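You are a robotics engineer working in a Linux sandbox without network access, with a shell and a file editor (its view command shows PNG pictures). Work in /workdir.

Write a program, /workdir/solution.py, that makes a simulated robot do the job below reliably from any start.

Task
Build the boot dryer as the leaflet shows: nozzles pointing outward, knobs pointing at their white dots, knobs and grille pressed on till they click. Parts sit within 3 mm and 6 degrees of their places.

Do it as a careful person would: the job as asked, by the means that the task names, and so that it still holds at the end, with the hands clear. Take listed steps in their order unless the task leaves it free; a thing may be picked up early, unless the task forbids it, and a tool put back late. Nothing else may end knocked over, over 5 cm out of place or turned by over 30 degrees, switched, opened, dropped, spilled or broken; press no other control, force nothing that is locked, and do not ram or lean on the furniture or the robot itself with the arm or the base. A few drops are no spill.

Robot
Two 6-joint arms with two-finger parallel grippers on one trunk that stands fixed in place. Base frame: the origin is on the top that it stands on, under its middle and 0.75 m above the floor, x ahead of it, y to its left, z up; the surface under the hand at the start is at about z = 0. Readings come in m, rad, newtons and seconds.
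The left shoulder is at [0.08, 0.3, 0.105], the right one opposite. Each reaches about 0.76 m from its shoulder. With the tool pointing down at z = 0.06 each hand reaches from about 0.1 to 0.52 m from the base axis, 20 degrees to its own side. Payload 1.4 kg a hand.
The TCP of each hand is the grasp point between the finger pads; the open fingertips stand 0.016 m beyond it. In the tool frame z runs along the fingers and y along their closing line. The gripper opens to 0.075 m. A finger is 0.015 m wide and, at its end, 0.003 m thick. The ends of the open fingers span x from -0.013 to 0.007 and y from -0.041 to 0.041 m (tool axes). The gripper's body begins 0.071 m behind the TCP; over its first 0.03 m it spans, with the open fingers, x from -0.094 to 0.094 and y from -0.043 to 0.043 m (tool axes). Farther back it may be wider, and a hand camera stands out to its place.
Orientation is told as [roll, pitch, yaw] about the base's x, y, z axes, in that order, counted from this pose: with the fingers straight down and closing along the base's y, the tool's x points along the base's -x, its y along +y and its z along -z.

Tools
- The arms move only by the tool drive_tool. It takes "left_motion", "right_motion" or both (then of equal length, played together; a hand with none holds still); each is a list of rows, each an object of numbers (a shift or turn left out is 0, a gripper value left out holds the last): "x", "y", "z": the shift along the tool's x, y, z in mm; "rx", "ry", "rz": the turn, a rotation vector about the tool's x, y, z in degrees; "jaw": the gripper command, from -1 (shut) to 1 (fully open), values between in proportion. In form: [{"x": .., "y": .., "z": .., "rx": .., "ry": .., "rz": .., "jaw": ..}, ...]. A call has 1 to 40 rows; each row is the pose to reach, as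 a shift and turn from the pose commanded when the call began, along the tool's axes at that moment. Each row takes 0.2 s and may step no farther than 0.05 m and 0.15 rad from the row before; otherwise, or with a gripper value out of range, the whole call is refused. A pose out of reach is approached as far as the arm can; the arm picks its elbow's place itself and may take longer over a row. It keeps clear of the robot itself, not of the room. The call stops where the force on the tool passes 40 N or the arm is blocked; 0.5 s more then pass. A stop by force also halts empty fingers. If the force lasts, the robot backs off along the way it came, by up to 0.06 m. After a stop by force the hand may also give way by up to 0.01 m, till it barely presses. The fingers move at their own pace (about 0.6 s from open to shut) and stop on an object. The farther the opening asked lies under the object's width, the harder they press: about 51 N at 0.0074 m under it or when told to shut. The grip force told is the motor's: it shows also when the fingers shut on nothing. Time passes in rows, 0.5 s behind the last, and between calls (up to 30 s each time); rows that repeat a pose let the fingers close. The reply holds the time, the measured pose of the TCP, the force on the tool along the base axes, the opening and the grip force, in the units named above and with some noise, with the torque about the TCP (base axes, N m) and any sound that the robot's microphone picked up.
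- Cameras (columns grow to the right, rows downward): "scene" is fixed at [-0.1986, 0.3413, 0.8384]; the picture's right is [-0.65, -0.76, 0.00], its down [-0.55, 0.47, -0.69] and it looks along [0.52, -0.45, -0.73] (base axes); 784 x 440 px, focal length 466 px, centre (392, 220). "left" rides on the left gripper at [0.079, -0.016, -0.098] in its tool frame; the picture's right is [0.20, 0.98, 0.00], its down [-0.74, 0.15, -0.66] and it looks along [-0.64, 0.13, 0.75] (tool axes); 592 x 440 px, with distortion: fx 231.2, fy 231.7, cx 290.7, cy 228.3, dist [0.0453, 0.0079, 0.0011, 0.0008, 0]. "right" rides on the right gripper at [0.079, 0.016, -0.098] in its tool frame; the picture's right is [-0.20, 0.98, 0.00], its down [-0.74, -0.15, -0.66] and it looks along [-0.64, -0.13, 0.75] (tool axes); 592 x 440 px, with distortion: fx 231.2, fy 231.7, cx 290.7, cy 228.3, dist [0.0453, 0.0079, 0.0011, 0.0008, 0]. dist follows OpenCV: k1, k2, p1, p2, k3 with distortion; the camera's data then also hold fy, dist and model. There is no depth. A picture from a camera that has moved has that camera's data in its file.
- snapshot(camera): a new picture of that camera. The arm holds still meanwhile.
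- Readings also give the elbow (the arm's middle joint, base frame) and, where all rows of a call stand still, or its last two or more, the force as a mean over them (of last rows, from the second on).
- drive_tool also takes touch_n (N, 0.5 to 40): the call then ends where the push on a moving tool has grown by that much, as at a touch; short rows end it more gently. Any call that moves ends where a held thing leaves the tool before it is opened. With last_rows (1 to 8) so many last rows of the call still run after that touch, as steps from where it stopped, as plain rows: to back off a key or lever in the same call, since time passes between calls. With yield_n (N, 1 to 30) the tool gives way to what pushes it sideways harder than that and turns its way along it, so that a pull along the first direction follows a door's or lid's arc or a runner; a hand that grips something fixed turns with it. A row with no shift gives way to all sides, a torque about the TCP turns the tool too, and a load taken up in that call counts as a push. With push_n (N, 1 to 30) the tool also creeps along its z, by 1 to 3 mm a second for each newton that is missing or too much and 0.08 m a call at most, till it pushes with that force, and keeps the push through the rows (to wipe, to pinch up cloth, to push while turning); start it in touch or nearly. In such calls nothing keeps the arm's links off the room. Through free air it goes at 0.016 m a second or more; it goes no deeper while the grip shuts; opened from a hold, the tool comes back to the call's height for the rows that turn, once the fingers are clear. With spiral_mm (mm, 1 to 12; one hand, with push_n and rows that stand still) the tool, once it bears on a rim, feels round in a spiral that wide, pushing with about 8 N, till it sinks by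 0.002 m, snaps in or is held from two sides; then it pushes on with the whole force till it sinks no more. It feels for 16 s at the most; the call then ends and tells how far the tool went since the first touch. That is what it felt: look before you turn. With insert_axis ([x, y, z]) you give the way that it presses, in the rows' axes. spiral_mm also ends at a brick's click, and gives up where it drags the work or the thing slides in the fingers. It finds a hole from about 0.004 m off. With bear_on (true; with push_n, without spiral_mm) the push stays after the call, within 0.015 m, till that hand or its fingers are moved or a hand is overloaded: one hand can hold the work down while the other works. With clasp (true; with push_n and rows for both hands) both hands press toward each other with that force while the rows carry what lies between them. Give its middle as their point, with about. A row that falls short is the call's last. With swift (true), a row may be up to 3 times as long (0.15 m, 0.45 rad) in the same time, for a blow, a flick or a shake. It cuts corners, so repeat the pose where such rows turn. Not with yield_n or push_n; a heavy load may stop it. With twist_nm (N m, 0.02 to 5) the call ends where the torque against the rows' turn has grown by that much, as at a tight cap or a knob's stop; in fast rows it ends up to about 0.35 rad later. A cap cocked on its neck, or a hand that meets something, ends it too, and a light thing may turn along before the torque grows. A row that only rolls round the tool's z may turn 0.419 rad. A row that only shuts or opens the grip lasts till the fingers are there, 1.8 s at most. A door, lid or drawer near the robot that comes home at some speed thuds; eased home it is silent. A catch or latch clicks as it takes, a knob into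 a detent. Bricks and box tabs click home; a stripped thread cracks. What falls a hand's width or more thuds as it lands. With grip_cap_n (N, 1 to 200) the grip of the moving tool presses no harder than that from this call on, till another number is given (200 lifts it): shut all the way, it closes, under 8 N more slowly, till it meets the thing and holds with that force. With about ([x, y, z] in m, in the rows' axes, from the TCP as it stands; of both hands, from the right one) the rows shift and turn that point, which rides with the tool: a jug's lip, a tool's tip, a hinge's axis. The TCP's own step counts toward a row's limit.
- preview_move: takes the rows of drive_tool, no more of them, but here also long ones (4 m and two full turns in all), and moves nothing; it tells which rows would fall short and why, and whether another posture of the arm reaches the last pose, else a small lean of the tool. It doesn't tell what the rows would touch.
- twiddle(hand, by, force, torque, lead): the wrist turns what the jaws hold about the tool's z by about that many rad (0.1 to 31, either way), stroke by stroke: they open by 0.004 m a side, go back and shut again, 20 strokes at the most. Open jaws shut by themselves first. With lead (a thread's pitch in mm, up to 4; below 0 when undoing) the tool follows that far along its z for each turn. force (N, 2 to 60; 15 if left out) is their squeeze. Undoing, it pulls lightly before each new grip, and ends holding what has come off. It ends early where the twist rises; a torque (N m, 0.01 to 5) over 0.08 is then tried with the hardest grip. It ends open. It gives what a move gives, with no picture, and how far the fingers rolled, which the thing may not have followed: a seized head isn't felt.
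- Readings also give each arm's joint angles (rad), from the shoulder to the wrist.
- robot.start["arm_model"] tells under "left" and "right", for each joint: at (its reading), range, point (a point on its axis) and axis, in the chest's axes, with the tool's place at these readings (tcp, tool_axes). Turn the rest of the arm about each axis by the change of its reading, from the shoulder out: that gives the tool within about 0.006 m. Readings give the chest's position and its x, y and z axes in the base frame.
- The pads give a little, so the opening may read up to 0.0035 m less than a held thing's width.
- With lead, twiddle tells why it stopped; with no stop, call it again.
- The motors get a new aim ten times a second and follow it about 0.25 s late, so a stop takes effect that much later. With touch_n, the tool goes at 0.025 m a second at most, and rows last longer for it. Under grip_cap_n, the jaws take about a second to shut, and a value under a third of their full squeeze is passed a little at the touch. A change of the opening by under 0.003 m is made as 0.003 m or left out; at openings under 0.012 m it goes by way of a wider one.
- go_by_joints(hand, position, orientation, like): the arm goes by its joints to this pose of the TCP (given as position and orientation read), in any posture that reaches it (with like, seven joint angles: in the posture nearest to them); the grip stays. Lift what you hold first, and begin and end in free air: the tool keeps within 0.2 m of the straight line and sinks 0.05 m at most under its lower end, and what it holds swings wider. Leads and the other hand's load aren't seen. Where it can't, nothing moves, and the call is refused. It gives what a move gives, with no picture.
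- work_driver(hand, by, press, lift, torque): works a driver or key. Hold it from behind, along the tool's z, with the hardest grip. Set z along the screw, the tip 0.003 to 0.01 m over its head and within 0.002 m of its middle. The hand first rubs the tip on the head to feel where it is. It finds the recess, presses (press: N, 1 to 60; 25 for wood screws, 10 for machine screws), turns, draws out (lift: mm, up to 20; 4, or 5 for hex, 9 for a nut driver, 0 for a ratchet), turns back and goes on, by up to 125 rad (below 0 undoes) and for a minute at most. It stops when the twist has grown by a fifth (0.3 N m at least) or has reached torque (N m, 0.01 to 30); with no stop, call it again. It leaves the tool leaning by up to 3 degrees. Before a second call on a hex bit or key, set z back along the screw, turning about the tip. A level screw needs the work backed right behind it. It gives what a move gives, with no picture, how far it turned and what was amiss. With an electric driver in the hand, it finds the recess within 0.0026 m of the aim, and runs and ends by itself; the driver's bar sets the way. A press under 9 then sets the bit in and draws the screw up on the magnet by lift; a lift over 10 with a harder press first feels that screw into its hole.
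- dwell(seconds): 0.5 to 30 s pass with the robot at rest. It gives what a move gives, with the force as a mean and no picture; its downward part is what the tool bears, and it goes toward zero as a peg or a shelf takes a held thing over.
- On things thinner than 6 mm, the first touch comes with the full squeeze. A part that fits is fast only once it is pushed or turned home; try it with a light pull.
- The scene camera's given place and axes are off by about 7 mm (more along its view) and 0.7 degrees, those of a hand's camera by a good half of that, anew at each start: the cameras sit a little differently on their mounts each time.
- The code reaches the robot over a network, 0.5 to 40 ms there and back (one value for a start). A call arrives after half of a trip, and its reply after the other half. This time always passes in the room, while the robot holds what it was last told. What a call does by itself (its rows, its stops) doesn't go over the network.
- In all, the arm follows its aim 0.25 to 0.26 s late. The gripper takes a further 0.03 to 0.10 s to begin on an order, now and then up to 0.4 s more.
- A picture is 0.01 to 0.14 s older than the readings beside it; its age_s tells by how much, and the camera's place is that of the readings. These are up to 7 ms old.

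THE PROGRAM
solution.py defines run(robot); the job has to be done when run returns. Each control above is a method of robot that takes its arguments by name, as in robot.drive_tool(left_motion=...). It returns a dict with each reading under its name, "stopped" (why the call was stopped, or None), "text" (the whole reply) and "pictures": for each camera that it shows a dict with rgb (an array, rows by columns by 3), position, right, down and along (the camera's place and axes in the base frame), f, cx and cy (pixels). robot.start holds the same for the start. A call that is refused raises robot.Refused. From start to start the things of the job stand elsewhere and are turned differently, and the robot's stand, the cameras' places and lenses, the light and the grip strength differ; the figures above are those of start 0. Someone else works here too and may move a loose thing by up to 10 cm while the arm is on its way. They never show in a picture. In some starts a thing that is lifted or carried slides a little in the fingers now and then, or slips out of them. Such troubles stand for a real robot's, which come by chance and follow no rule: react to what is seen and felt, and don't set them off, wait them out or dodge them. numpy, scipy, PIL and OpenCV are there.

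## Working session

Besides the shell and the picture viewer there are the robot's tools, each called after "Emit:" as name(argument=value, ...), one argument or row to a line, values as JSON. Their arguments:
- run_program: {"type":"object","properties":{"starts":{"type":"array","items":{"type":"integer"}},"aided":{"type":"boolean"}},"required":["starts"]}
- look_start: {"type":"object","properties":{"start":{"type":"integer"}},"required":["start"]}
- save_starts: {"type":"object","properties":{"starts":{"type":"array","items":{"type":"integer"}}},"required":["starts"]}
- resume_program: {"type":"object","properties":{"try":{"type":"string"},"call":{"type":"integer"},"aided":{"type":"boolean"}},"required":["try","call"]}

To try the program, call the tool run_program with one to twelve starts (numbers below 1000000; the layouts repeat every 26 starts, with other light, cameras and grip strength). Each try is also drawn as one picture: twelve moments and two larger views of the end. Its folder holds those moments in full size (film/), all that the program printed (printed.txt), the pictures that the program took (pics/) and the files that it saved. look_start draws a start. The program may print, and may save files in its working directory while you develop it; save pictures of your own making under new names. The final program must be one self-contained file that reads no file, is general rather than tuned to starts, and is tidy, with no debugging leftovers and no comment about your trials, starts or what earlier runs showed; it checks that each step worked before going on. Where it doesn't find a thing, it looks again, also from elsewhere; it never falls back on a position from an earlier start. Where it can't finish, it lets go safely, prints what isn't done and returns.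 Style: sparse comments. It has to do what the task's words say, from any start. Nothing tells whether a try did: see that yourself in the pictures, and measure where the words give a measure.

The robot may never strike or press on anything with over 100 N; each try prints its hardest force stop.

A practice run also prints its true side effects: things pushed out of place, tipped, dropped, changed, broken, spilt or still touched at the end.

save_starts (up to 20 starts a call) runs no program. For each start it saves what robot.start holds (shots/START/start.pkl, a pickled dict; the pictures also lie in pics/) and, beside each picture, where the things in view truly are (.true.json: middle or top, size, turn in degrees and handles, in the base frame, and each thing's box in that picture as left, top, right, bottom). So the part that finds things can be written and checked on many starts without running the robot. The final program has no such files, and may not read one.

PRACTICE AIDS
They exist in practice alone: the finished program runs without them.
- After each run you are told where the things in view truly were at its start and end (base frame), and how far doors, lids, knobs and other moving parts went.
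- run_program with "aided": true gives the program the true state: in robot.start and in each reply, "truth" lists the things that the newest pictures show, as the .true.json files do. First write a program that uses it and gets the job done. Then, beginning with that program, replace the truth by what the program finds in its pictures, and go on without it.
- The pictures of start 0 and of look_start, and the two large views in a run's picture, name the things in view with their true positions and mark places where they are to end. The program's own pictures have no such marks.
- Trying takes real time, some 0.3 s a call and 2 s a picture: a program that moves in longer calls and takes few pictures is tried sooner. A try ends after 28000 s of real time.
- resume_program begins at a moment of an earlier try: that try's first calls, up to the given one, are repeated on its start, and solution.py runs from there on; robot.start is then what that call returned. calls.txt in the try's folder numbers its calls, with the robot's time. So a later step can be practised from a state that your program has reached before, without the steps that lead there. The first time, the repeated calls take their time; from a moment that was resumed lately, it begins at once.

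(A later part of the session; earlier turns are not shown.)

```bash
cd /workdir; cat src/90_builder.py
```

```text
# ---------------------------------------------------------------- building

PATIENCE = 800


def upright(pose, point):
    """A pose set straight about one of its points."""
    x, y, z = apply(pose, point[None])[0]
    return standing(x, y, heading(pose), z) @ shift(-point)


class Builder(Surveyor):
    def measure_held(self, view, move):
        """Finds how the part lies in the fingers, where it may have slid or swung round the pinch."""
        mount, kind, pad = self.calibration.mount(move.hand), move.part.kind, shift(move.hold.pad)

        def near(held, play):
            A = adjoint(inv(held) @ pad)
            spread = A @ np.diag(np.square(play)) @ A.T * MM ** 2 + spread_of(0, 0, 0.03)
            return search_fit(kind.shape, view, inv(mount) @ held, spread, self.rng)

        wide = [6, 0.6, 6, 10, 120, 10]
        still, moved = near(move.gripped, [1.2, 0.6, 1.2, 8, 20, 8]), near(move.gripped, wide)
        if max(still.share, moved.share) < 0.4:
            swung = pad @ turn(1, np.array([-4, -3, -2, -1, 1, 2, 3, 4]) * 0.3) @ inv(pad) @ move.gripped
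            others = [near(held, wide) for held in swung]
            moved = max([moved] + [found for found in others if found.share > 0.5], key=lambda found: found.score)
        best = moved if moved.score > still.score + 0.08 * still.count else still
        if best.share > (0.3 if best is still else 0.4):
            move.held = kind.like(move.held, mount @ best.pose)
            move.gripped = move.held if best is moved else move.gripped

    def approach(self, arm, move):
        """Brings the open fingers round the part; tells whether the plan still holds for what is seen."""
        part, hold, planned = move.part, move.hold, move.part.pose
        level = self.leaves_level(move, planned @ move.grip)
        lookout = overlook(planned @ move.grip, level)
        self.go(arm, arm.joints(lookout), hold.parting if part.place else hold.narrow if part.cramped else hold.opening)
        for close in (False, True):
            view = self.look(arm.hand)
            if part.place:
                self.sight(view, self.in_the_way(view))
                pose = self.measure(view, part, spread_of([0.0012, 0.0012, 0.002], 0.005, 0.008))
                part.pose = upright(part.pose if pose is None else pose, hold.point)
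            else:
                angle = 0.02 if close else 0.04 if lean(part.pose) < 0.05 else 0.12
                spread = on_table(part.pose, 0.002 if close else 0.005, angle)
                pose = self.measure(view, part, spread, any_way=not close or lean(planned) > 0.3)
                if pose is None and not self.hidden(view, part):
                    self.mirages.append(part)
                    self.lose(part, part.pose[:3, 3])
                part.pose = part.pose if pose is None else pose
            if part not in self.parts or norm(to_twist(inv(planned) @ part.pose)[3:]) > 12 * DEG:
                arm.line_to(lookout)
                return False
            tool = part.pose @ move.grip
            if not close:
                self.review(view, part)
                if self.lost_at is not None or self.room_at(move, tool, part.place, [level]) < -0.001:
                    return False
                if not arm.allows(*backed_off(tool, [0.03, 0.015, 0.005 if part.cramped else -0.005], level)):
                    part.cramped = not part.place
                    raise Failed('the hand would come too near the robot')
                arm.line_to(backed_off(tool, 0.037, level))
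        arm.line_to(backed_off(tool, 0.019, level))
        arm.settle(backed_off(tool, 0.018, level), hold.pad, 0.0015, 3)
        arm.line_to(backed_off(tool, 0.001, level), 0.008)
        arm.settle(tool, hold.pad, 0.001, 7)
        if norm(arm.miss(tool, hold.pad)) > 0.004:
            arm.adrift = True
            arm.withdraw(level)
            raise Failed(f'the fingers did not get round the {part.kind.name}')
        return True

    def grasp(self, arm, move):
        part, hold = move.part, move.hold
        move.held = inv(arm.tool) @ part.pose @ hold.rock
        move.held[1, 3] -= apply(move.held, hold.point[None])[0, 1]
        move.gripped = move.held
        arm.jaws(0)
        if not -0.005 < arm.gap - hold.width < 0.003 or arm.gap < 0.002:
            self.let_go(arm, move)
            self.lose(part, part.pose[:3, 3])
            raise Failed(f'the grip on the {part.kind.name} missed')

    def look_held(self, arm, move):
        self.feel(arm, move.part)
        view = self.look(arm.hand)
        self.measure_held(view, move)
        move.part.pose = arm.tool @ move.held
        return view

    def let_go(self, arm, move):
        move.part.pose, move.held = arm.tool @ move.held, None
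        level = self.leaves_level(move, arm.tool)
        arm.jaws(move.hold.parting)
        arm.withdraw(level)

    def footing(self, move):
        """The tool pose that sets a part down, leaning or a little high if the hand needs that to clear the table."""
        leans = np.array([0, 2, -2, 4, -4, 6, -6, 9, -9]) * DEG
        tools = move.target @ inv(move.held) @ turn(1, leans)
        low = apply(np.r_[[move.target], tools @ move.held], move.part.kind.shape.corners)[..., 2].min(1)
        tools = raised(tools, (low[0] - low[1:])[:, None])
        fall = (0.001 - lowest(tools, hand_balls(move.hand, move.hold.opening))).clip(0)
        tools = raised(tools, fall[:, None])
        room = self.rate_on_table(move.hand, move.hold, tools, fall < 0.015, move.part)
        if room.max() < -0.003:
            raise Failed(f'there is no room to set the {move.part.kind.name} down')
        return tools[np.argmax(room.clip(None, 0.001) - fall - 0.015 * np.abs(leans))]

    def put_down(self, arm, move):
        part = move.part
        self.go(arm, arm.joints(raised(move.target, 0.04) @ inv(move.held)), None, part, move.held)
        self.look_held(arm, move)
        tool, middle = self.footing(move), apply(move.held, part.kind.shape.middle[None])[0]
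        arm.line_to(raised(tool, 0.004))
        arm.settle(raised(tool, 0.002), middle, 0.0015, 4)
        self.feel(arm, part)
        arm.press(middle, 4)
        self.let_go(arm, move)
        part.pose, part.cramped = move.spot, False
        view = self.look(arm.hand)
        pose = self.measure(view, part, on_table(move.spot, 0.004, 0.06))
        if pose is not None:
            part.pose = pose
        elif not self.hidden(view, part):
            self.lose(part, move.spot[:3, 3])

    def put_away(self, arm, move, origin):
        """Sets down a part that could not be brought where it was meant to go: back, or on a free spot."""
        spots = np.r_[[origin], self.free_spots(move.part, 1500)]
        for _ in range(3):
            room = self.rate_on_table(arm.hand, move.hold, spots @ inv(move.held), True, move.part)
            best = np.argmax(room.clip(None, 0.012) - 0.005 * norm(spots[:, :3, 3] - origin[:3, 3]))
            move.target = move.spot = spots[best] if room[best] > 0 else origin
            spots = np.r_[[origin], spots[norm(spots[:, :3, 3] - move.target[:3, 3]) > 0.05]]
            with suppress(Failed):
                self.put_down(arm, move)
            if move.held is None or move.part not in self.parts:
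                return
        with suppress(Failed):
            arm.line_to(raised(arm.tool, -(arm.tool @ move.held)[2, 3]), touch_n=12)
        self.let_go(arm, move)
        self.lose(move.part, move.part.pose[:3, 3])

    def goal(self, view, move):
        """The part's seat, as this picture shows the dryer and the stack that it goes on."""
        below = move.place.below
        self.sight(view, self.in_the_way(view))
        goal = self.calibration.dryer @ move.target
        if below and below.kind in (TUBE, EXTENSION):
            pose = self.measure(view, below.part, spread_of([0.0012, 0.0012, 0.001], 0.006, 0.001))
            if pose is not None:
                goal[:3, 3] = apply(pose, (move.place.seat - below.seat) * MM * Z[None])[0]
        return goal

    def line_up(self, arm, move):
        """Holds the part straight over its place; gives the tool's pose at which it would be seated."""
        place, goal = move.place, self.calibration.dryer @ move.target
        for _ in range(3):
            arm.line_to(raised(goal, place.depth + 0.01) @ inv(move.held))
            goal = self.goal(self.look_held(arm, move), move)
            off = to_twist(inv(move.part.pose) @ goal)
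            if norm(off[:2]) < 0.004 and norm(off[3:]) < 3 * DEG:
                break
            if self.room_at(move, goal @ inv(move.held), place) < -0.003:
                raise Failed(f'the {place.kind.name} has shifted too far in the fingers')
        return goal @ inv(move.held)

    def enter(self, arm, move, seated):
        """Lowers the part a little way on to its place; tells whether it got past the rim."""
        depth, foot = move.place.depth, move.held[:3, 3]

        def entered():
            return -arm.miss(seated, foot)[2] < depth - 0.003

        arm.line_to(raised(seated, depth + 0.0035), 0.006)
        arm.settle(raised(seated, depth + 0.0022), foot, 0.0005, 9)
        arm.line_to(raised(seated, max(depth - 0.007, 0)), 0.003)
        for _ in range(4):
            if not entered():
                arm.settle(raised(seated, depth - 0.005), foot, 0, 1)
        if not entered():
            arm.press(foot, 8)
        self.feel(arm, move.part)
        return entered()

    def push_home(self, arm, move, seated):
        """Presses the part on to its seat; tells whether it clicked or, if it makes no click, got there."""
        foot, kind = move.held[:3, 3], move.part.kind
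        arm.line_to(seated, 0.005)
        for force in (15, 25, 34) if kind.clicks else (5, 15):
            arm.press(foot, force)
            self.feel(arm, move.part)
            if arm.clicked if kind.clicks else arm.miss(seated, foot)[2] > (-0.002 if force < 10 else -0.004):
                return True
        return False

    def put_on(self, arm, move):
        place, part = move.place, move.part
        self.retarget(move)
        seated = self.calibration.dryer @ move.target @ inv(move.held)
        self.go(arm, arm.joints(raised(seated, place.depth + 0.016)), None, part, move.held)
        if not arm.allows(raised(seated, 0.02), raised(seated, -0.028 if part.kind.clicks else -0.008)):
            raise Failed('the hand would come too near the robot')
        arm.clicked = False
        for farther in (0, 0, 0.002, -0.002):
            seated = self.line_up(arm, move)
            view_line = unit((seated @ move.held - seated @ MOUNT[arm.hand])[:3, 3] * [1, 1, 0])
            seated = shift(farther * view_line) @ seated
            if self.enter(arm, move, seated) and self.push_home(arm, move, seated):
                part.place, place.part = place, part
                return
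            arm.line_to(raised(arm.tool, seated[2, 3] + place.depth + 0.014 - arm.tool[2, 3]), 0.006)
        raise Failed(f'the {part.kind.name} does not go on')

    def turn_on_seat(self, arm, move):
        """Turns a seated part about its own axis to the yaw wanted, and presses it home again."""
        goal = standing(*move.part.pose[:2, 3], heading(self.calibration.dryer @ move.target), move.place.seat * MM)
        for _ in range(3):
            off = wrap(heading(goal) - heading(arm.tool @ move.held))
            if abs(off) < DEG:
                break
            for angle in np.linspace(-off, 0, 2 + int(abs(off) / 0.3))[1:]:
                arm.line_to(goal @ turn(2, angle) @ inv(move.held), 0.008)
            before = move.held
            self.look_held(arm, move)
            move.held = before @ turn(2, heading(inv(before) @ move.held))
        arm.clicked = True
        self.push_home(arm, move, goal @ inv(move.held))

    def inspect(self, place, view=None):
        """Measures how a part sits on its place, from a better side where this picture won't do."""
        part, views = place.part, self.views_of(place.part)
        for view in itertools.islice(itertools.chain([view] if view else [], views), 3):
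            self.sight(view, self.in_the_way(view))
            pose = self.measure(view, part, SEATED, any_way=part.kind.turns == 1, least=0.45)
            if pose is not None:
                part.pose = pose
                break
        else:
            if view and self.colour_share(view, part, part.kind.colour) < 0.2 and not self.hidden(view, part):
                self.lose(part, part.pose[:3, 3])
                raise Failed(f'the {part.kind.name} has come off')
        off = to_twist(inv(self.calibration.dryer @ place.pose()) @ part.pose)
        yaw = wrap(heading(part.pose) - heading(self.calibration.dryer) - place.yaw, 2 * np.pi / part.kind.turns)
        place.sound = off[2] < 0.003 and (part.kind.turns == 36 or abs(yaw) < 3 * DEG)
        place.done = place.sound or place.tries > (6 if part.kind.swivels else 2)

    def carry(self, move):
        arm, part, origin = self.arms[move.hand], move.part, move.part.pose
        blamed = origin @ move.grip
        try:
            self.make_way(arm)
            if not self.approach(arm, move):
                return
            self.grasp(arm, move)
            if part.place:
                self.turn_on_seat(arm, move)
            else:
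                origin, lifted = part.pose, raised(arm.tool, 0.04)
                arm.line_to(lifted if arm.allows(lifted) else backed_off(arm.tool, 0.04))
                self.look_held(arm, move)
                if not move.place:
                    return self.put_down(arm, move)
                blamed = self.calibration.dryer @ move.target @ move.grip
                self.put_on(arm, move)
        except Failed:
            self.banned[arm.hand].append(blamed)
            if move.held is not None and part.place:
                self.let_go(arm, move)
            elif move.held is not None and part in self.parts:
                self.put_away(arm, move, origin)
            raise
        self.let_go(arm, move)
        part.pose = self.calibration.dryer @ move.target
        move.place.tries += 1
        self.inspect(move.place, None if part.kind.swivels else self.look(arm.hand))

    def advance(self, places):
        """Does one thing toward filling these places."""
        self.watch()
        if self.lost_at is not None:
            self.search()
        move = self.choose(places)
        if move:
            return self.carry(move)
        place = places[0]
        place.setbacks += 1
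        if place.setbacks > 3:
            raise Stuck(f'no {place.kind.name} is to be had')
        for part in [part for part in self.parts if part.kind is place.kind and not part.place]:
            self.mirages.append(part)
            self.lose(part, part.pose[:3, 3])
        self.search()

    def build(self):
        self.prepare()
        self.search()
        problem, checked, fewest = 'it takes too many tries', False, np.inf
        while True:
            places = next(filter(None, ([place for place in step if not place.done] for step in self.steps)), None)
            if checked and not places:
                return
            now = max(arm.reply['t'] for arm in self.arms.values())
            if len(self.open_places()) < fewest:
                fewest, since, tries = len(self.open_places()), now, 0
            tries += 1
            if tries > 30 or now > since + PATIENCE:
                raise Stuck(problem)
            try:
                if places:
                    self.advance(places)
                else:
                    checked = True
                    for place in self.steps[-2] + self.steps[-1]:
                        self.inspect(place)
            except Failed as failure:
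                problem = failure


def run(robot):
    builder = Builder(robot)
    try:
        builder.build()
    except (Failed, Stuck) as failure:
        print('Stopped because', failure)
    for arm in builder.arms.values():
        with suppress(Failed):
            builder.park(arm)
    left = [place.kind.name for place in itertools.chain(*builder.steps) if not place.sound]
    if left:
        print('Not properly fitted:', ', '.join(left))
```

```bash
cd /workdir; cat src/65_scene.py; cat dev/t103.py
```

```text
# ---------------------------------------------------------------- planning

PARKED = np.array([0, -0.7, 1.75, 1.15, 0, 0])
LOOK_HEIGHT = 0.13


def overlook(tools, level=False):
    return backed_off(tools, np.maximum(1.05 * (LOOK_HEIGHT - tools[..., 2, 3]), 0.06), level)


@dataclass
class Move:
    """One carry of a part: the arm, its grip, and the pose to reach, on the table or in the dryer's frame.

    Let go on the table, the part settles at the pose `spot`.
    """
    score: float
    part: Part
    hand: str
    hold: Hold
    grip: np.ndarray
    target: np.ndarray
    place: Place = None
    spot: np.ndarray = None
    held: np.ndarray = None
    gripped: np.ndarray = None


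def best_of(moves):
    return max((move for move in moves if move and move.score > 0), key=lambda move: move.score, default=None)


def merit(hold, take, give):
    """Favours room at both ends and upright fingers."""
    least = np.minimum(take, give)
    return np.where(least > 0.002, 0.06 + least.clip(None, 0.015) + 0.2 * (take + give) - hold.cost, -1)


class Planner:
    """Knows what stands where, and chooses grips that have room both at the start and at the goal."""

    def __init__(self, calibration, arms):
        self.calibration, self.arms = calibration, arms
        self.steps, self.parts, self.room, self.leaflet = leaflet_steps(), [], {}, None
        self.banned = {hand: [] for hand in arms}
        self.keep_off, self.swivel = KEEP_OFF, False
        self.rng = np.random.default_rng(0)

    def open_places(self):
        return [place for step in self.steps for place in step if not place.done]

    def bulk(self, hand, q):
        return Space(self.calibration, hand, [], OPEN).balls(self.calibration.frames(hand, q))

    def blocks(self, hand, without=(), other_parked=True):
        """Everything but the table and the dryer."""
        other = next(arm for arm in self.arms.values() if arm.hand != hand)
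        centres, radii = self.bulk(other.hand, PARKED if other_parked else other.q)
        blocks = [slab(centre - r, centre + r, r) for centre, r in zip(centres, radii) if r > 0.01]
        return sum([part.blocks for part in self.parts if part not in without] + list(self.room.values()), blocks)

    def space(self, hand, gap, part=None, held=None):
        """The free space of a hand that holds part at pose held in the tool frame, or nothing."""
        probes = np.zeros((0, 3)) if held is None else apply(held, part.kind.shape.probes())
        blocks = self.blocks(hand, [part], False) + DRYER.blocks_at(self.calibration.dryer) + [TABLE]
        return Space(self.calibration, hand, blocks, gap, probes)

    def rate(self, hand, hold, gap, blocks, keep_off, floor, tools, wanted, lifts, level=False):
        """The least room, among blocks and to the joints' limits, as each wanted tool pose is raised or left."""
        arm, height = self.arms[hand], lowest(tools, hand_balls(hand, gap)) - floor
        wanted = wanted & (height > -0.002)
        for tool in self.banned[hand]:
            wanted &= norm(((tools - tool) * [1, 1, 1, 15]).reshape(wanted.shape + (-1,))) > 0.3
        tools, score = tools[wanted], np.full(wanted.shape, -1.0)
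        postures = [arm.joints(raised(tools, lift)) for lift in lifts]
        room = np.min([(joint_room(hand, q) - 0.035) / 6 for q in postures], 0)
        room[room < -0.002] = -1
        room = np.minimum(room, np.maximum(1.5 * height, 6 * height - 0.006)[wanted])
        ways_out = [backed_off(tools, 0.025, level), backed_off(tools, 0.045, level), overlook(tools, level)]
        for away in ways_out + [raised(tools, 0.04)] * (floor == 0):
            postures.append(arm.joints(away))
            way = (self.calibration.tool(hand, postures[-1]) - tools)[:, :3, 3]
            sideways = np.abs((way * tools[:, :3, 1]).sum(1))
            slips_off = (sideways < (gap - hold.width) / 2 - 0.003) | (way[:, 2] > hold.depth)
            meant = (away - tools)[:, :3, 3]
            room[~(slips_off & ((way * meant).sum(1) > 0.4 * norm(meant) ** 2))] = -1
        space = Space(self.calibration, hand, blocks, gap, keep_off=keep_off)
        for q in postures:
            live = room > -0.005
            room[live] = np.minimum(room[live], space.clearance(q[live]))
        score[wanted] = room
        return score

    def rate_on_table(self, hand, hold, tools, wanted, *without, cramped=False):
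        blocks = self.blocks(hand, without) + DRYER.blocks_at(self.calibration.dryer)
        gap, keep_off = (hold.narrow, -0.002) if cramped else (hold.opening, self.keep_off)
        return self.rate(hand, hold, gap, blocks, keep_off, 0, tools, wanted & (tools[..., 2, 2] < -0.4), [0])

    def rate_on_dryer(self, hand, hold, tools, wanted, place, *without, levels=(False, True)):
        dryer = self.calibration.dryer
        blocks = self.blocks(hand, [*without, place.below and place.below.part])
        blocks += [block for block in DRYER.blocks_at(dryer)[2:] if norm((block[0] - dryer @ place.pose())[:2, 3]) > MM]
        wanted = wanted & (tools[..., 2, 0] < 0.3) & (tools[..., 2, 2] < 0.2)
        lifts = [0] if place.part else [0, place.depth, place.depth + 0.016]
        terms = hand, hold, hold.parting, blocks, self.keep_off, DECK * MM, tools, wanted, lifts
        return np.max([self.rate(*terms, level) for level in levels if place.kind.swivels or not level], 0)

    def room_at(self, move, tool, place, levels=(False, True)):
        if place:
            return self.rate_on_dryer(move.hand, move.hold, tool[None], True, place, move.part, levels=levels)[0]
        return self.rate_on_table(move.hand, move.hold, tool[None], True, move.part, cramped=move.part.cramped)[0]

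    def leaves_level(self, move, tool):
        """Whether the hand had better come to and leave a seated nozzle on the level."""
        place = move.part.place
        if not place or not place.kind.swivels:
            return False
        return self.room_at(move, tool, place, [False]) < min(0.006, self.room_at(move, tool, place, [True]))

    def retarget(self, move):
        """Turns the goal to the nearest yaw that will do and has room for the grip as it really is."""
        kind = move.part.kind
        angles = wrap(np.linspace(0, 2 * np.pi, 36 if kind.swivels else kind.turns, endpoint=False))
        tools = self.calibration.dryer @ move.target @ turn(2, angles) @ inv(move.held)
        room = self.rate_on_dryer(move.hand, move.hold, tools, True, move.place, move.part)
        if room.max() < -0.003:
            raise Failed(f'the {kind.name} has shifted too far in the fingers')
        enough = 0.001 if kind.swivels else 0.008
        move.target = move.target @ turn(2, angles[np.argmax(room.clip(None, enough) - 0.002 * np.abs(angles))])

    @staticmethod
    def screen(arm, gap, tools, score):
        """Keeps those of the best grips that the robot allows; one that it only just allows scores low."""
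        kept = np.full(score.shape, -1.0)
        for k in sorted(zip(*np.nonzero(score > 0.002)), key=lambda k: -score[k])[:80]:
            if all(arm.reaches(backed_off(tools[k], by), gap) for by in (0.003, 0.04)):
                kept[k] = score[k] + 0.003 if arm.reaches(backed_off(tools[k], -0.005), gap) else 0.003
        return kept

    def rate_take(self, hand, hold, part, *without):
        """Scores of the grips on a loose part; low where the camera would not see it."""
        tools = part.pose @ hold.grips
        score = self.rate_on_table(hand, hold, tools, hold.allowed, part, *without, cramped=part.cramped)
        if part.cramped:
            score = self.screen(self.arms[hand], hold.narrow, tools, score)
        good = score > 0.003
        eyes = (np.array([overlook(tools[good]), backed_off(tools[good], 0.037)]) @ MOUNT[hand])[..., :3, 3]
        rays = between(apply(part.pose, hold.point[None]), eyes, 10)
        hidden = distance(self.blocks(hand, [part, *without]), rays).min((0, 1)) < 0.003
        score[good] = np.where(hidden, 0.003, score[good])
        return score

    def rate_give(self, hand, hold, place):
        """Scores of the grips at a place, each for the best of the yaws that will do, and those yaws."""
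        swivel = self.swivel and place.kind.swivels
        tools = self.calibration.dryer @ place.pose() @ hold.grips
        score = self.rate_on_dryer(hand, hold, tools, (hold.allowed | swivel) & (not hold.rough), place)
        steps = np.arange(-17, 19) if swivel else np.arange(0, 36, 36 // place.kind.turns)
        rolled = np.array([np.roll(score, -k, 0) for k in steps])
        if swivel:
            rolled = rolled.clip(None, 0.015) * (1 - np.abs(steps) / 24)[:, None, None]
        return np.where(hold.allowed, rolled.max(0), -1), steps[rolled.argmax(0)] * 10 * DEG

    def direct(self, parts, places):
        """Pairs the parts with the places; gives the easiest move of the best pairing, or None."""
        moves = {}
        for hand, hold in itertools.product(self.arms, places[0].kind.holds):
            takes = {part: self.rate_take(hand, hold, part) for part in parts}
            for place in places if any(take.max() > 0 for take in takes.values()) else ():
                give, yaws = self.rate_give(hand, hold, place)
                for part, take in takes.items():
                    score = merit(hold, take, give)
                    k = np.unravel_index(score.argmax(), score.shape)
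                    move = Move(score[k], part, hand, hold, hold.grips[k], place.pose() @ turn(2, yaws[k]), place)
                    moves[part, place] = best_of([move, moves.get((part, place))])
        orders = itertools.permutations(places + [None] * (len(parts) - len(places)))
        pairings = [list(filter(None, map(moves.get, zip(parts, order)))) for order in orders]
        return best_of(max(pairings, key=lambda pairing: sum(move.score for move in pairing)))

    def reseat(self, place):
        """The move that turns a part on its seat the farthest toward its proper yaw."""
        dryer, part, moves = self.calibration.dryer, place.part, []
        off = wrap(heading(dryer @ place.pose()) - heading(part.pose), 2 * np.pi / place.kind.turns)
        start = inv(dryer) @ standing(*(dryer @ place.pose())[:2, 3], heading(part.pose), place.seat * MM)
        for hand, hold in itertools.product(self.arms, place.kind.holds):
            score = self.rate_on_dryer(hand, hold, dryer @ start @ hold.grips, not hold.rough, place, part)
            least = np.where(hold.allowed, score, -1)
            for k in range(1, int(abs(off) / DEG / 10) + 2):
                least = np.minimum(least, np.roll(score, -k * int(np.sign(off)), 0))
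                best = merit(hold, least, least)
                target = start @ turn(2, np.clip(off, -10 * k * DEG, 10 * k * DEG))
                moves.append(Move(best.max() * k, part, hand, hold, hold.grips[best == best.max()][0], target, place))
        return best_of(moves)

    def free_spots(self, part, count, rest=np.eye(4)):
        """Poses on the table with room all round."""
        size = np.abs(apply(rest, part.kind.shape.corners)[:, :2]).max()
        spots = self.rng.uniform(self.bounds[0] + [0.1, 0.07, 0.012], self.bounds[1] - [0.1, 0.07, -0.012], (4000, 3))
        blocks = self.blocks('left', [part]) + STAND + DRYER.blocks_at(self.calibration.dryer)
        spots = spots[distance(blocks, spots, 0.1) > size + 0.025][:count]
        return shift(spots * [1, 1, 0]) @ turn(2, self.rng.uniform(-np.pi, np.pi, len(spots))) @ rest

    def at_spots(self, hand, hold, score, spots, part):
        """For each spot the best of some grips that have this score elsewhere, and the room at both ends."""
        best = np.where(len(spots) and hold.above_table(spots[0]), merit(hold, score, score), -1).ravel()
        good = np.flatnonzero(best > 0)
        if not len(good):
            return np.full(len(spots), -1.0), spots
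        good = good[np.argsort(self.rng.uniform(0, 0.01, len(good)) - best[good])[:12]]
        grips = hold.grips.reshape(-1, 4, 4)[good]
        there = self.rate_on_table(hand, hold, spots[:, None] @ grips, True, part)
        both = np.minimum(there, score.ravel()[good]) + 0.1 * there
        return both.max(1), grips[both.argmax(1)]

    def relay(self, part, places, spots=None, ease=0):
        """The best move of a part to a free spot from which it can go to one of the places, or else be stood up."""
        kind, options = part.kind, list(itertools.product(self.arms, part.kind.holds))
        takes = [self.rate_take(hand, hold, part) for hand, hold in options]
        if np.max(takes) < 0.002:
            return None
        spots = self.free_spots(part, 600) if spots is None else spots
        gives = [np.max([self.rate_give(hand, hold, place)[0] for place in places], 0) if places else
                 0.015 * (hold.allowed & hold.above_table(kind.release(np.eye(4), ease))) for hand, hold in options]
        onward = np.max([self.at_spots(*option, give, spots, part)[0] for option, give in zip(options, gives)], 0)
        spots, onward, moves = spots[onward > 0.007], onward[onward > 0.007], []
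        rolls = turn(2, np.arange(0, 360, 30 if lean(part.pose) > 2 else 360) * DEG)
        for ((hand, hold), take), roll in itertools.product(zip(options, takes), rolls) if len(spots) else ():
            targets = spots @ kind.release(kind.rest(spots[0]), ease) @ roll
            score, grips = self.at_spots(hand, hold, take, targets, part)
            way = norm(spots[:, :3, 3] - part.pose[:3, 3])
            score = np.where(score > 0.002, np.minimum(score, onward) + 0.3 * (score + onward) + 0.01 * (1.5 - way), -1)
            best = score.argmax()
            moves.append(Move(score[best] * hold.liking, part, hand, hold, grips[best], targets[best], spot=spots[best]))
        return best_of(moves)

    def unblock(self, part):
        """The best move of a neighbour that keeps the fingers from a part."""
        near = [other for other in self.parts
                if other is not part and not other.place and norm((other.pose - part.pose)[:3, 3]) < 0.17]
        options = list(itertools.product(self.arms, part.kind.holds))

        def room(*group):
            return max(self.rate_take(*option, part, *group).max() for option in options)

        groups, gain = [*itertools.combinations(near, 1), *itertools.combinations(near, 2)], max(room(), 0) + 0.004
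        for other in (other for group in groups if room(*group) > gain for other in group):
            spots = self.free_spots(other, 800)
            spots = spots[norm(spots[:, :3, 3] - part.pose[:3, 3]) > 0.18]
            move = self.relay(other, [place for place in self.open_places() if place.kind is other.kind], spots)
            if move:
                return move
        return None

    def options(self, places):
        """Moves toward filling these places, the simplest first; None where a way is shut."""
        for place in places:
            if place.part:
                yield self.reseat(place)
        places = [place for place in places if not place.part]
        for kind in dict.fromkeys(place.kind for place in places):
            parts = [part for part in self.parts if part.kind is kind and not part.place]
            free = [place for place in places if place.kind is kind]
            if kind.swivels:
                self.swivel = False
                free = [min(free, key=lambda place: sum((self.rate_give(hand, kind.holds[0], place)[0] > 0).sum()
                                                        for hand in self.arms))]
            for self.swivel in (False, True)[:1 + kind.swivels]:
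                yield self.direct(parts, free)
                yield best_of(self.relay(part, free) for part in parts)
            self.swivel = True
            for ease, part in itertools.product(range(3), [part for part in parts if lean(part.pose) > 0.3]):
                yield self.relay(part, free, ease=ease)
                yield self.relay(part, [], self.free_spots(part, 600, kind.rest(part.pose)), ease)
            yield best_of(self.unblock(part) for part in parts)

    def choose(self, places):
        """The next move; failing that with less room to the robot, and then also of those that went wrong."""
        for _ in range(1 + any(self.banned.values())):
            for self.keep_off in (KEEP_OFF, KEEP_OFF - 0.003, 0.005):
                for move in filter(None, self.options(places)):
                    return move
                for part in self.parts:
                    part.cramped |= distance(STAND, part.pose[:3, 3], 0.2) < 0.11
            self.banned = {hand: [] for hand in self.arms}
        return None
from load import *
ims=[]
for r,first in (('038_start211',173),('038_start216',61),('038_start220',63),('038_start214',178),('038_start220',282),('038_start211',58),('038_start220',177)):
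    d=load(r); sts=[x for x in d['states'] if x['views'] and x['views'][0]==first]
    for st in (sts[0],sts[-1]):
        s,_=restore(r,st['parts']); s.views=[d['views'][n] for n in st['views']]; n0=len(s.parts); miss=[k.name for k in s.missing()]
        s.detect(True); print(r,len(s.views),miss,[(p.kind.name,(p.pose[:3,3]*1000).round().tolist(),round(lean(p.pose)/DEG)) for p in s.parts[n0:]],flush=True)
        for p in s.parts[n0:]:
            vs=[v for v in s.views if v.lookup(v.free,p.pose[None,:3,3],0)[0]]
            if vs:
                v=min(vs,key=lambda v:norm((v.pose-p.pose)[:3,3])); ims.append(crop(v,p.kind.shape,inv(v.pose)@p.pose,size=220,label=f'{r[-3:]} {p.kind.name} {lean(p.pose)/DEG:.0f}',pad=2))
sheet(ims,6)
```

```bash
cd /workdir; cat src/40_arm.py; cat dev/debug.py; cat solution.py; nproc
```

```text
# ---------------------------------------------------------------- motion

OPEN = 0.075
STIFFNESS = np.array([80, 80, 80, 10, 10, 10])
FRICTION = np.array([5.5, 12.5, 14, 12.5, 11, 11]) * 0.001


class Arm:
    """Drives one arm along joint paths, leading each joint by its friction."""

    def __init__(self, robot, hand, calibration):
        self.robot, self.hand, self.calibration = robot, hand, calibration
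        self.way = np.zeros(6)
        self.q, self.clicked, self.asked = None, False, {}
        self.take(robot.start)
        self.aim, self.adrift = self.read, True

    def take(self, reply):
        self.reply = reply
        self.read = shift(reply[self.hand + '_position'])
        self.read[:3, :3] = Rotation.from_euler('xyz', reply[self.hand + '_orientation']).as_matrix() @ DOWN[:3, :3]
        q = solve_joints(SHOULDER[self.hand], self.read)
        if self.q is not None:
            self.way = np.clip(self.way + (q - self.q) / 0.003, -1, 1)
        self.q = q
        self.gap = reply[self.hand + '_finger_gap']
        self.clicked |= 'snap' in reply.get('text', '')

    @property
    def tool(self):
        return self.calibration.tool(self.hand, self.q, self.way)

    @property
    def lead(self):
        """How far each joint's command is ahead of its reading."""
        return solve_joints(SHOULDER[self.hand], self.aim) - self.q

    def joints(self, tool):
        """The posture for a tool pose; where the wrist can't bend that far, the fingers lean at the same place."""
        wanted = self.calibration.joints(self.hand, tool)
        q = in_range(self.hand, wanted, 0.02)
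        short = wanted[..., 3] > q[..., 3]
        q[short] += stiff_wrist_step(self.calibration.frames(self.hand, q[short]), tool[short])
        return in_range(self.hand, q, 0.02)

    def rows(self, poses, gap=None):
        rows = []
        for pose in poses:
            x = to_twist(inv(self.aim) @ pose) / np.repeat([MM, DEG], 3)
            rows.append(dict(zip(('x', 'y', 'z', 'rx', 'ry', 'rz'), x.tolist())))
            if gap is not None:
                rows[-1]['jaw'] = float(np.clip(2 * gap / OPEN - 1, -1, 1))
        return {self.hand + '_motion': rows}

    def drive(self, poses, gap=None, **options):
        """Plays commanded poses; tells whether the arm stopped short."""
        for k in range(0, len(poses), 40):
            part = poses[k:k + 40]
            try:
                self.take(self.robot.drive_tool(**self.rows(part, gap), **options))
            except self.robot.Refused as refusal:
                raise Failed('a move was refused') from refusal
            self.aim = part[-1]
            if self.reply['stopped'] or 'out of reach' in self.reply['text']:
                self.aim, self.adrift = self.read, True
                return True
        return False

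    def anchor(self):
        """Makes the commanded pose known again."""
        pose = chain(SHOULDER[self.hand], in_range(self.hand, self.q, 0.01))[-1]
        angles = Rotation.from_matrix((pose @ DOWN)[:3, :3]).as_euler('xyz')
        self.adrift = False
        with suppress(self.robot.Refused):
            self.take(self.robot.go_by_joints(hand=self.hand, position=pose[:3, 3].tolist(),
                                              orientation=angles.tolist()))
            self.aim = pose

    def command(self, path, step, **options):
        """Runs the commanded joints through the postures of path, step metres a row."""
        if self.adrift:
            self.anchor()
        fine = densify(np.r_[[self.q + self.lead], in_range(self.hand, path, 0.004)], 0.01)
        tools = chain(SHOULDER[self.hand], fine)[-1]
        turns = np.arccos(np.clip((np.einsum('nij,nij->n', tools[1:, :3, :3], tools[:-1, :3, :3]) - 1) / 2, -1, 1))
        cost = np.maximum(norm(np.diff(tools[:, :3, 3], axis=0)) / step, turns / min(0.135, 6 * step))
        cost = np.r_[0, np.cumsum(cost + 1e-9)]
        ease = [0.3, 0.65] if cost[-1] > 4 else []
        steps = np.r_[ease, np.ones(max(1, int(np.ceil(cost[-1] - 2 * sum(ease))))), ease[::-1]]
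        marks = np.r_[np.cumsum(steps) / steps.sum(), 1] * cost[-1]
        rows = np.stack([np.interp(marks, cost, column) for column in fine.T], -1)
        return self.drive(chain(SHOULDER[self.hand], rows)[-1], **options)

    def follow(self, path, step=0.035, **options):
        """Moves the joints themselves along path."""
        path = densify(np.r_[[self.q], path], 0.02)
        moves = np.diff(path, axis=0)
        moving = np.abs(path - path[0]).max(0) > 0.0012
        lead = FRICTION * np.clip(moves / (0.05 * np.abs(moves).max(1, keepdims=True) + 1e-9), -1, 1) * moving
        return self.command(np.r_[[path[0] + lead[0]], path[1:] + lead], step, **options)

    def line_to(self, tool, step=0.012, **options):
        """Moves the tool straight to a pose."""
        return self.follow(self.joints(straight(self.tool, tool))[1:], step, **options)

    def miss(self, tool, point):
        """The way from a point that rides with the tool to where that pose would put it."""
        return (apply(tool, point[None]) - apply(self.tool, point[None]))[0]

    def settle(self, tool, point, within, tries):
        """Steps till the point is within a distance, which grows with each try and counts less in height."""
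        for k in range(tries):
            askew = norm(to_twist(inv(tool) @ self.tool)[3:])
            if norm(self.miss(tool, point) * [1, 1, 0.4]) < within * (1 + 0.2 * k) and askew < DEG:
                return True
            error = self.joints(tool) - self.joints(self.tool)
            way = np.sign(error) * (np.abs(error) > 0.0015)
            lead = self.lead / FRICTION
            lead = FRICTION * np.where(way == 0, lead.clip(-0.7, 0.7), way * (way * lead).clip(0.85, 1.4))
            if self.command([self.q + error * np.abs(way) + lead], 0.015):
                break
        return False

    def press(self, point, force):
        """Bears straight down with a point that rides with the tool, then lets up."""
        *frames, tool = self.calibration.frames(self.hand, self.q)
        lead = -force * joint_twists(shift(-apply(tool, point[None])[0]), frames)[2] / STIFFNESS
        self.command([self.q + lead + np.clip(5 * lead, -FRICTION, FRICTION)], 0.006)
        self.command([self.q], 0.012)

    def allows(self, *tools, refusal='fall short'):
        """Whether the robot would let the hand go through these poses."""
        poses = chain(SHOULDER[self.hand], self.joints(np.array(tools)))[-1]
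        return refusal not in self.robot.preview_move(**self.rows(poses))['text']

    def reaches(self, tool, gap):
        """Whether the robot would let the hand have this pose with its jaws at a gap, by whatever way."""
        key = gap, tool.round(4).tobytes()
        if key not in self.asked:
            if abs(self.gap - gap) > 0.003:
                self.jaws(gap)
            self.asked[key] = self.allows(tool, refusal='no clear posture')
        return self.asked[key]

    def withdraw(self, level=False):
        """Draws the open fingers back from round a part, by another way if the first is shut."""
        start = self.tool
        for away in (backed_off(start, 0.055, level), start @ shift(-0.055 * Z), raised(start, 0.055)):
            with suppress(Failed):
                self.line_to(away)
            if norm((self.tool - start)[:3, 3]) > 0.025:
                return

    def jaws(self, gap):
        self.drive([self.aim] * 2, gap)


def densify(path, step):
    pieces = [np.linspace(a, b, int(np.abs(b - a).max() / step) + 2)[1:] for a, b in zip(path, path[1:])]
    return np.concatenate([path[:1]] + pieces)


def raised(tools, rise):
    return shift(rise * Z) @ tools


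def backed_off(tools, by, level=False):
    """Tool poses drawn back, half way between straight up and along the fingers, or else nearly level."""
    away = np.cross(Z, tools[..., :3, 1]) + 0.1 * Z if level else unit(Z - tools[..., :3, 2])
    return shift(away * np.asarray(by)[..., None]) @ tools


def straight(a, b, step=0.008):
    x = to_twist(inv(a) @ b)
    n = int(max(norm(x[:3]) / step, norm(x[3:]) / (6 * step))) + 2
    return np.array([a @ from_twist(x * k) for k in np.linspace(0, 1, n)])
import sys; sys.path.insert(0,'/workdir/dev')
import core, pickle, time, traceback, re, os
from core import *
np.set_printoptions(precision=1,suppress=True,linewidth=170)
INITIAL=[]; STATES=[]; LOG=[]; MOVES=[]; T0=time.time(); OUT=[]; S=[]; EVENTS=[]
def mm(T): return (to_twist(T)/np.repeat([MM,DEG],3)).round(1)
def now(): return max(a.reply['t'] for a in S[0].arms.values()) if S else 0
def say(*a):
    OUT.append(' '.join(str(x) for x in a))
    with open('debug.txt','a') as f: f.write(OUT[-1]+'\n')
def event(x): EVENTS.append(f'{now():.0f}:{x}'); say('!!',EVENTS[-1])
def hook(cls,name,after=None,before=None):
    raw=cls.__dict__[name] if isinstance(cls,type) else None
    f=getattr(cls,name)
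    def g(*a,**k):
        if before: before(*a,**k)
        r=f(*a,**k)
        if after: after(r,*a,**k)
        return r
    setattr(cls,name,staticmethod(g) if isinstance(raw,staticmethod) else g)
LAST={'fits':[]}
hook(core,'fit',lambda r,shape,*a,**k: LAST['fits'].append(r))
hook(Surveyor,'__init__',lambda r,s,*a: S.append(s))
def _look(v,s,camera):
    v.n=len(LOG); v.notes=[]; os.makedirs('v',exist_ok=True); cv2.imwrite(f'v/{v.n}.png',np.dstack([v.rgb,v.free*255]),[cv2.IMWRITE_PNG_COMPRESSION,1])
    LOG.append(dict(camera=camera,focal=v.focal,centre=v.centre,dist=v.dist,read=v.read,pose=v.pose,q=v.q,way=v.way,gap=s.arms[camera].gap if camera in s.arms else 0,mount=s.calibration.mount(camera) if camera in s.arms else None,notes=v.notes,t=now(),used=False))
hook(Surveyor,'look',_look)
def best(): return max(LAST['fits'],key=lambda f:f.score)
def _sight0(s,v,*a,**k): LAST['fits']=[]; LAST['T']=inv(v.pose)@s.calibration.dryer
def _sight(r,s,v,*a,**k):
    if not LAST['fits']: return
    f=best(); say('    sight',v.n,v.camera,r,mm(inv(LAST['T'])@f.pose),round(f.share,2),f.count); v.notes.append(('dryer',f.pose,'sight',f.share))
hook(Surveyor,'sight',_sight,_sight0)
def _m0(s,v,part,*a,**k): LAST['fits']=[]; LAST['P']=part.pose
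def _m(r,s,v,part,*a,**k):
    f=best(); who=sys._getframe(2).f_code.co_name
    say('    measure',v.n,who,part.kind.name,'NONE' if r is None else mm(inv(LAST['P'])@r),round(f.share,2),f.count); v.notes.append((part.kind.name,f.pose if r is None else inv(v.pose)@r,who,f.share))
    if r is None and who!='review': event(f'unseen {part.kind.name} in {who} #{v.n}')
hook(Surveyor,'measure',_m,_m0)
def _h0(s,v,m,*a,**k): LAST['fits']=[]; LAST['H']=m.held
def _h(r,s,v,m,*a,**k):
    f=best(); r=f.share>0.3; d=mm(inv(LAST['H'])@m.held); say('    held',v.n,r,d,round(f.share,2),f.count); v.notes.append((m.part.kind.name,inv(LOG[v.n]['mount'])@m.held,'held',f.share))
    if not r or norm(d[:3])>3 or norm(d[3:5])>4: event(f'held {m.part.kind.name} #{v.n} {r} {d}')
hook(Builder,'measure_held',_h,_h0)
def _drive(r,arm,poses,gap=None,**o):
    p=arm.reply; MOVES.append(dict(hand=arm.hand,t=p['t'],q=arm.q.copy(),aim=poses[-1],way=arm.way.copy(),F=p[arm.hand+'_wrist_force'],M=p[arm.hand+'_ft_torque'],n=len(poses),gap=arm.gap,o=o,adrift=arm.adrift,stopped=p['stopped'],who=sys._getframe(3).f_code.co_name,tool=arm.tool))
    if p['stopped']: event('STOP '+p['stopped'].split(':',1)[-1][:40])
    elif r: event('GUARD '+sys._getframe(5).f_code.co_name)
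    extra=[l[:200] for l in p['text'].split('\n') if 'out of reach' in l or not re.match(r'(t|left|right|chest|stops so)[^:]*:',l)]
    if extra and extra!=LAST.get('extra'): say('      text',extra)
    LAST['extra']=extra
hook(Arm,'drive',_drive)
hook(Arm,'settle',lambda r,arm,tool,point,*a,**k: say('      nudge' if a[0]==0 else '      settle',r,arm.miss(tool,point)*1000,mm(inv(tool)@arm.tool)[3:]))
def _p0(arm,point,force): LAST['pt']=apply(arm.tool,point[None])[0]
hook(Arm,'press',lambda r,arm,point,force: say('      press',force,(apply(arm.tool,point[None])[0]-LAST['pt'])*1000,'z',round(apply(arm.tool,point[None])[0,2]*1000,1),'F',MOVES[-2]['F'],arm.clicked),_p0)
def _carry0(s,m):
    say(f"{now():.0f}s CARRY {m.part.kind.name} {m.hand} {'reseat' if m.part.place else 'place' if m.place else 'relay'} from {(m.part.pose[:2,3]*1000).round()} to {(m.target[:2,3]*1000).round()} yaw {heading(m.target)/DEG:.0f} tilt {np.sign(-m.grip[2,0])*(180-lean(m.grip)/DEG):.0f} w {m.hold.width*1000:.0f} score {m.score*1000:.0f} keep {s.keep_off*1000:.0f} wall {time.time()-T0:.0f}")
hook(Builder,'carry',None,_carry0)
hook(Builder,'approach',lambda r,s,arm,m: None if r else event('replan '+m.part.kind.name))
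hook(Builder,'grasp',lambda r,s,arm,m: say('    grasp gap',round((arm.gap-m.hold.width)*1000,1),'force',arm.reply[arm.hand+'_finger_force']))
def _enter(r,s,arm,m,seated):
    say('    enter',r,'miss',arm.miss(seated,m.held[:3,3])*1000)
    if not r: event('jam '+m.part.kind.name[:4])
hook(Builder,'enter',_enter)
hook(Surveyor,'search',lambda r,s: INITIAL or INITIAL.extend((p.kind.name,p.pose,False) for p in s.parts))
def _home(r,s,arm,m,seated):
    say('    home',r,'miss',arm.miss(seated,m.held[:3,3])*1000)
    if not r: event('nothome '+m.part.kind.name[:4])
hook(Builder,'push_home',_home)
def off(s,place):
    d=mm(inv(s.calibration.dryer@place.pose())@place.part.pose); d[5]=wrap((heading(place.part.pose)-heading(s.calibration.dryer)-place.yaw)/DEG,360/place.kind.turns) if place.kind.turns<36 else 0
    return d
def _insp(r,s,place,*a):
    say('    inspect',place.kind.name,off(s,place),'sound',place.sound)
    if not place.sound: event(f'off {place.kind.name[:4]} z{off(s,place)[2]:.0f} a{off(s,place)[5]:.0f}')
hook(Builder,'inspect',_insp)
hook(Calibration,'loosen',lambda *a: event('loosen'))
hook(Surveyor,'lose',lambda r,s,part,near: event('lose '+part.kind.name+' in '+sys._getframe(2).f_code.co_name))
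hook(Surveyor,'detect',lambda r,s,*a,**k: say(f'{now():.0f}s detect: missing',[k.name for k in s.missing()],'doubtful',len(r),'views',[v.n for v in s.views],[(p.kind.name,(p.pose[:3,3]*1000).round().tolist(),round(lean(p.pose)/DEG)) for p in s.parts[LAST['n']:]]),lambda s,*a,**k: (LAST.update(n=len(s.parts)),STATES.append(dict(views=[v.n for v in s.views],parts=[(p.kind.name,p.pose,p.place is not None) for p in s.parts],a=a))))
_init=Failed.__init__
def _failed(self,*a): _init(self,*a); event('F '+str(a[0])[-28:]+'@'+sys._getframe(2).f_code.co_name)
Failed.__init__=_failed
import json
CFG=json.load(open('/workdir/dev/config.json')); START=re.findall(r'start(\d+)',os.getcwd()); DROPS=list(CFG.get(START[-1] if START else '',[]))
_plain=Arm.drive; RNG=np.random.default_rng(int(START[-1]) if START else 0)
def _dropping(arm,poses,gap=None,**o):
    f=sys._getframe(3)
    if DROPS and f.f_code.co_name=='go' and f.f_locals.get('part') and f.f_locals['part'].kind.name[:3] in DROPS and len(poses)>8:
        DROPS.remove(f.f_locals['part'].kind.name[:3]); k=int(RNG.integers(2,min(len(poses)-3,36))); rows=arm.rows(poses[:k+3])
        for r in rows[arm.hand+'_motion'][k:]: r['jaw']=float(min(1,2*(arm.gap+0.012)/OPEN-1))
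        arm.take(arm.robot.drive_tool(**rows)); arm.aim=poses[k+2]; event(f"DROP {f.f_locals['part'].kind.name} at {(arm.tool[:3,3]*1000).round()} #{len(LOG)}"); _plain(arm,[arm.aim]*4,0); return True
    return _plain(arm,poses,gap,**o)
Arm.drive=_dropping
_advance=Builder.advance
def _skipping(s,places):
    try: return _advance(s,places)
    except Stuck as e:
        if not CFG: raise
        p=places[0]; event(f'SKIP {p.kind.name}'); gone=[p]
        for st in s.steps:
            for q in st:
                if q.below in gone: gone.append(q)
        for q in gone: q.done=True
        s.steps[-2:]=[[q for q in st if q not in gone or q.kind not in s.missing()] for st in s.steps[-2:]]
        if p.kind in s.missing():
            for st in s.steps:
                if p in st: st.remove(p)
Builder.advance=_skipping
TRUTH={}
def save(s):
    vs=[dict(e,final=s.calibration.camera(SimpleNamespace(**e))[0]) for e in LOG]
    pickle.dump(dict(views=vs,x=s.calibration.x,cov=s.calibration.cov,leaflet=s.leaflet,bounds=getattr(s,'bounds',None),room=s.room,moves=MOVES,states=STATES,truth=TRUTH,initial=INITIAL,parts=[(p.kind.name,p.pose,p.place is not None) for p in s.parts]),open('log.pkl','wb'))
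_inspect=Builder.inspect
Builder.inspect=lambda s,place,*a: _inspect(s,place,*a) if place.part else None
def main(robot):
    if not START and CFG: DROPS.extend(list(CFG.values())[int(abs(robot.start['left_position'][0]*1e4+robot.start['right_position'][1]*1e4))%len(CFG)])
    say(os.getcwd(),DROPS)
    class Spy:
        def __getattr__(self,n): return getattr(real,n)
        def snapshot(self,**k):
            r=real.snapshot(**k); TRUTH[len(LOG)]=r.get('truth'); return r
    real=robot; robot=Spy()
    try: core.run(robot)
    except Exception: say(traceback.format_exc()); print(traceback.format_exc()[-500:])
    s=S[0]; print(len(LOG),'pics',round(time.time()-T0),'s;',len(EVENTS),'events:','|'.join(e for e in EVENTS if ':held' not in e and (not CFG or 'SKIP' in e))[:260])
    print('yaws',[round(float(off(s,p)[5]),1) for st in s.steps for p in st if p.part and p.kind.turns==1])
    save(S[0])
import sys; sys.path.insert(0,'/workdir/dev')
from debug import main
def run(robot): main(robot)
2
```

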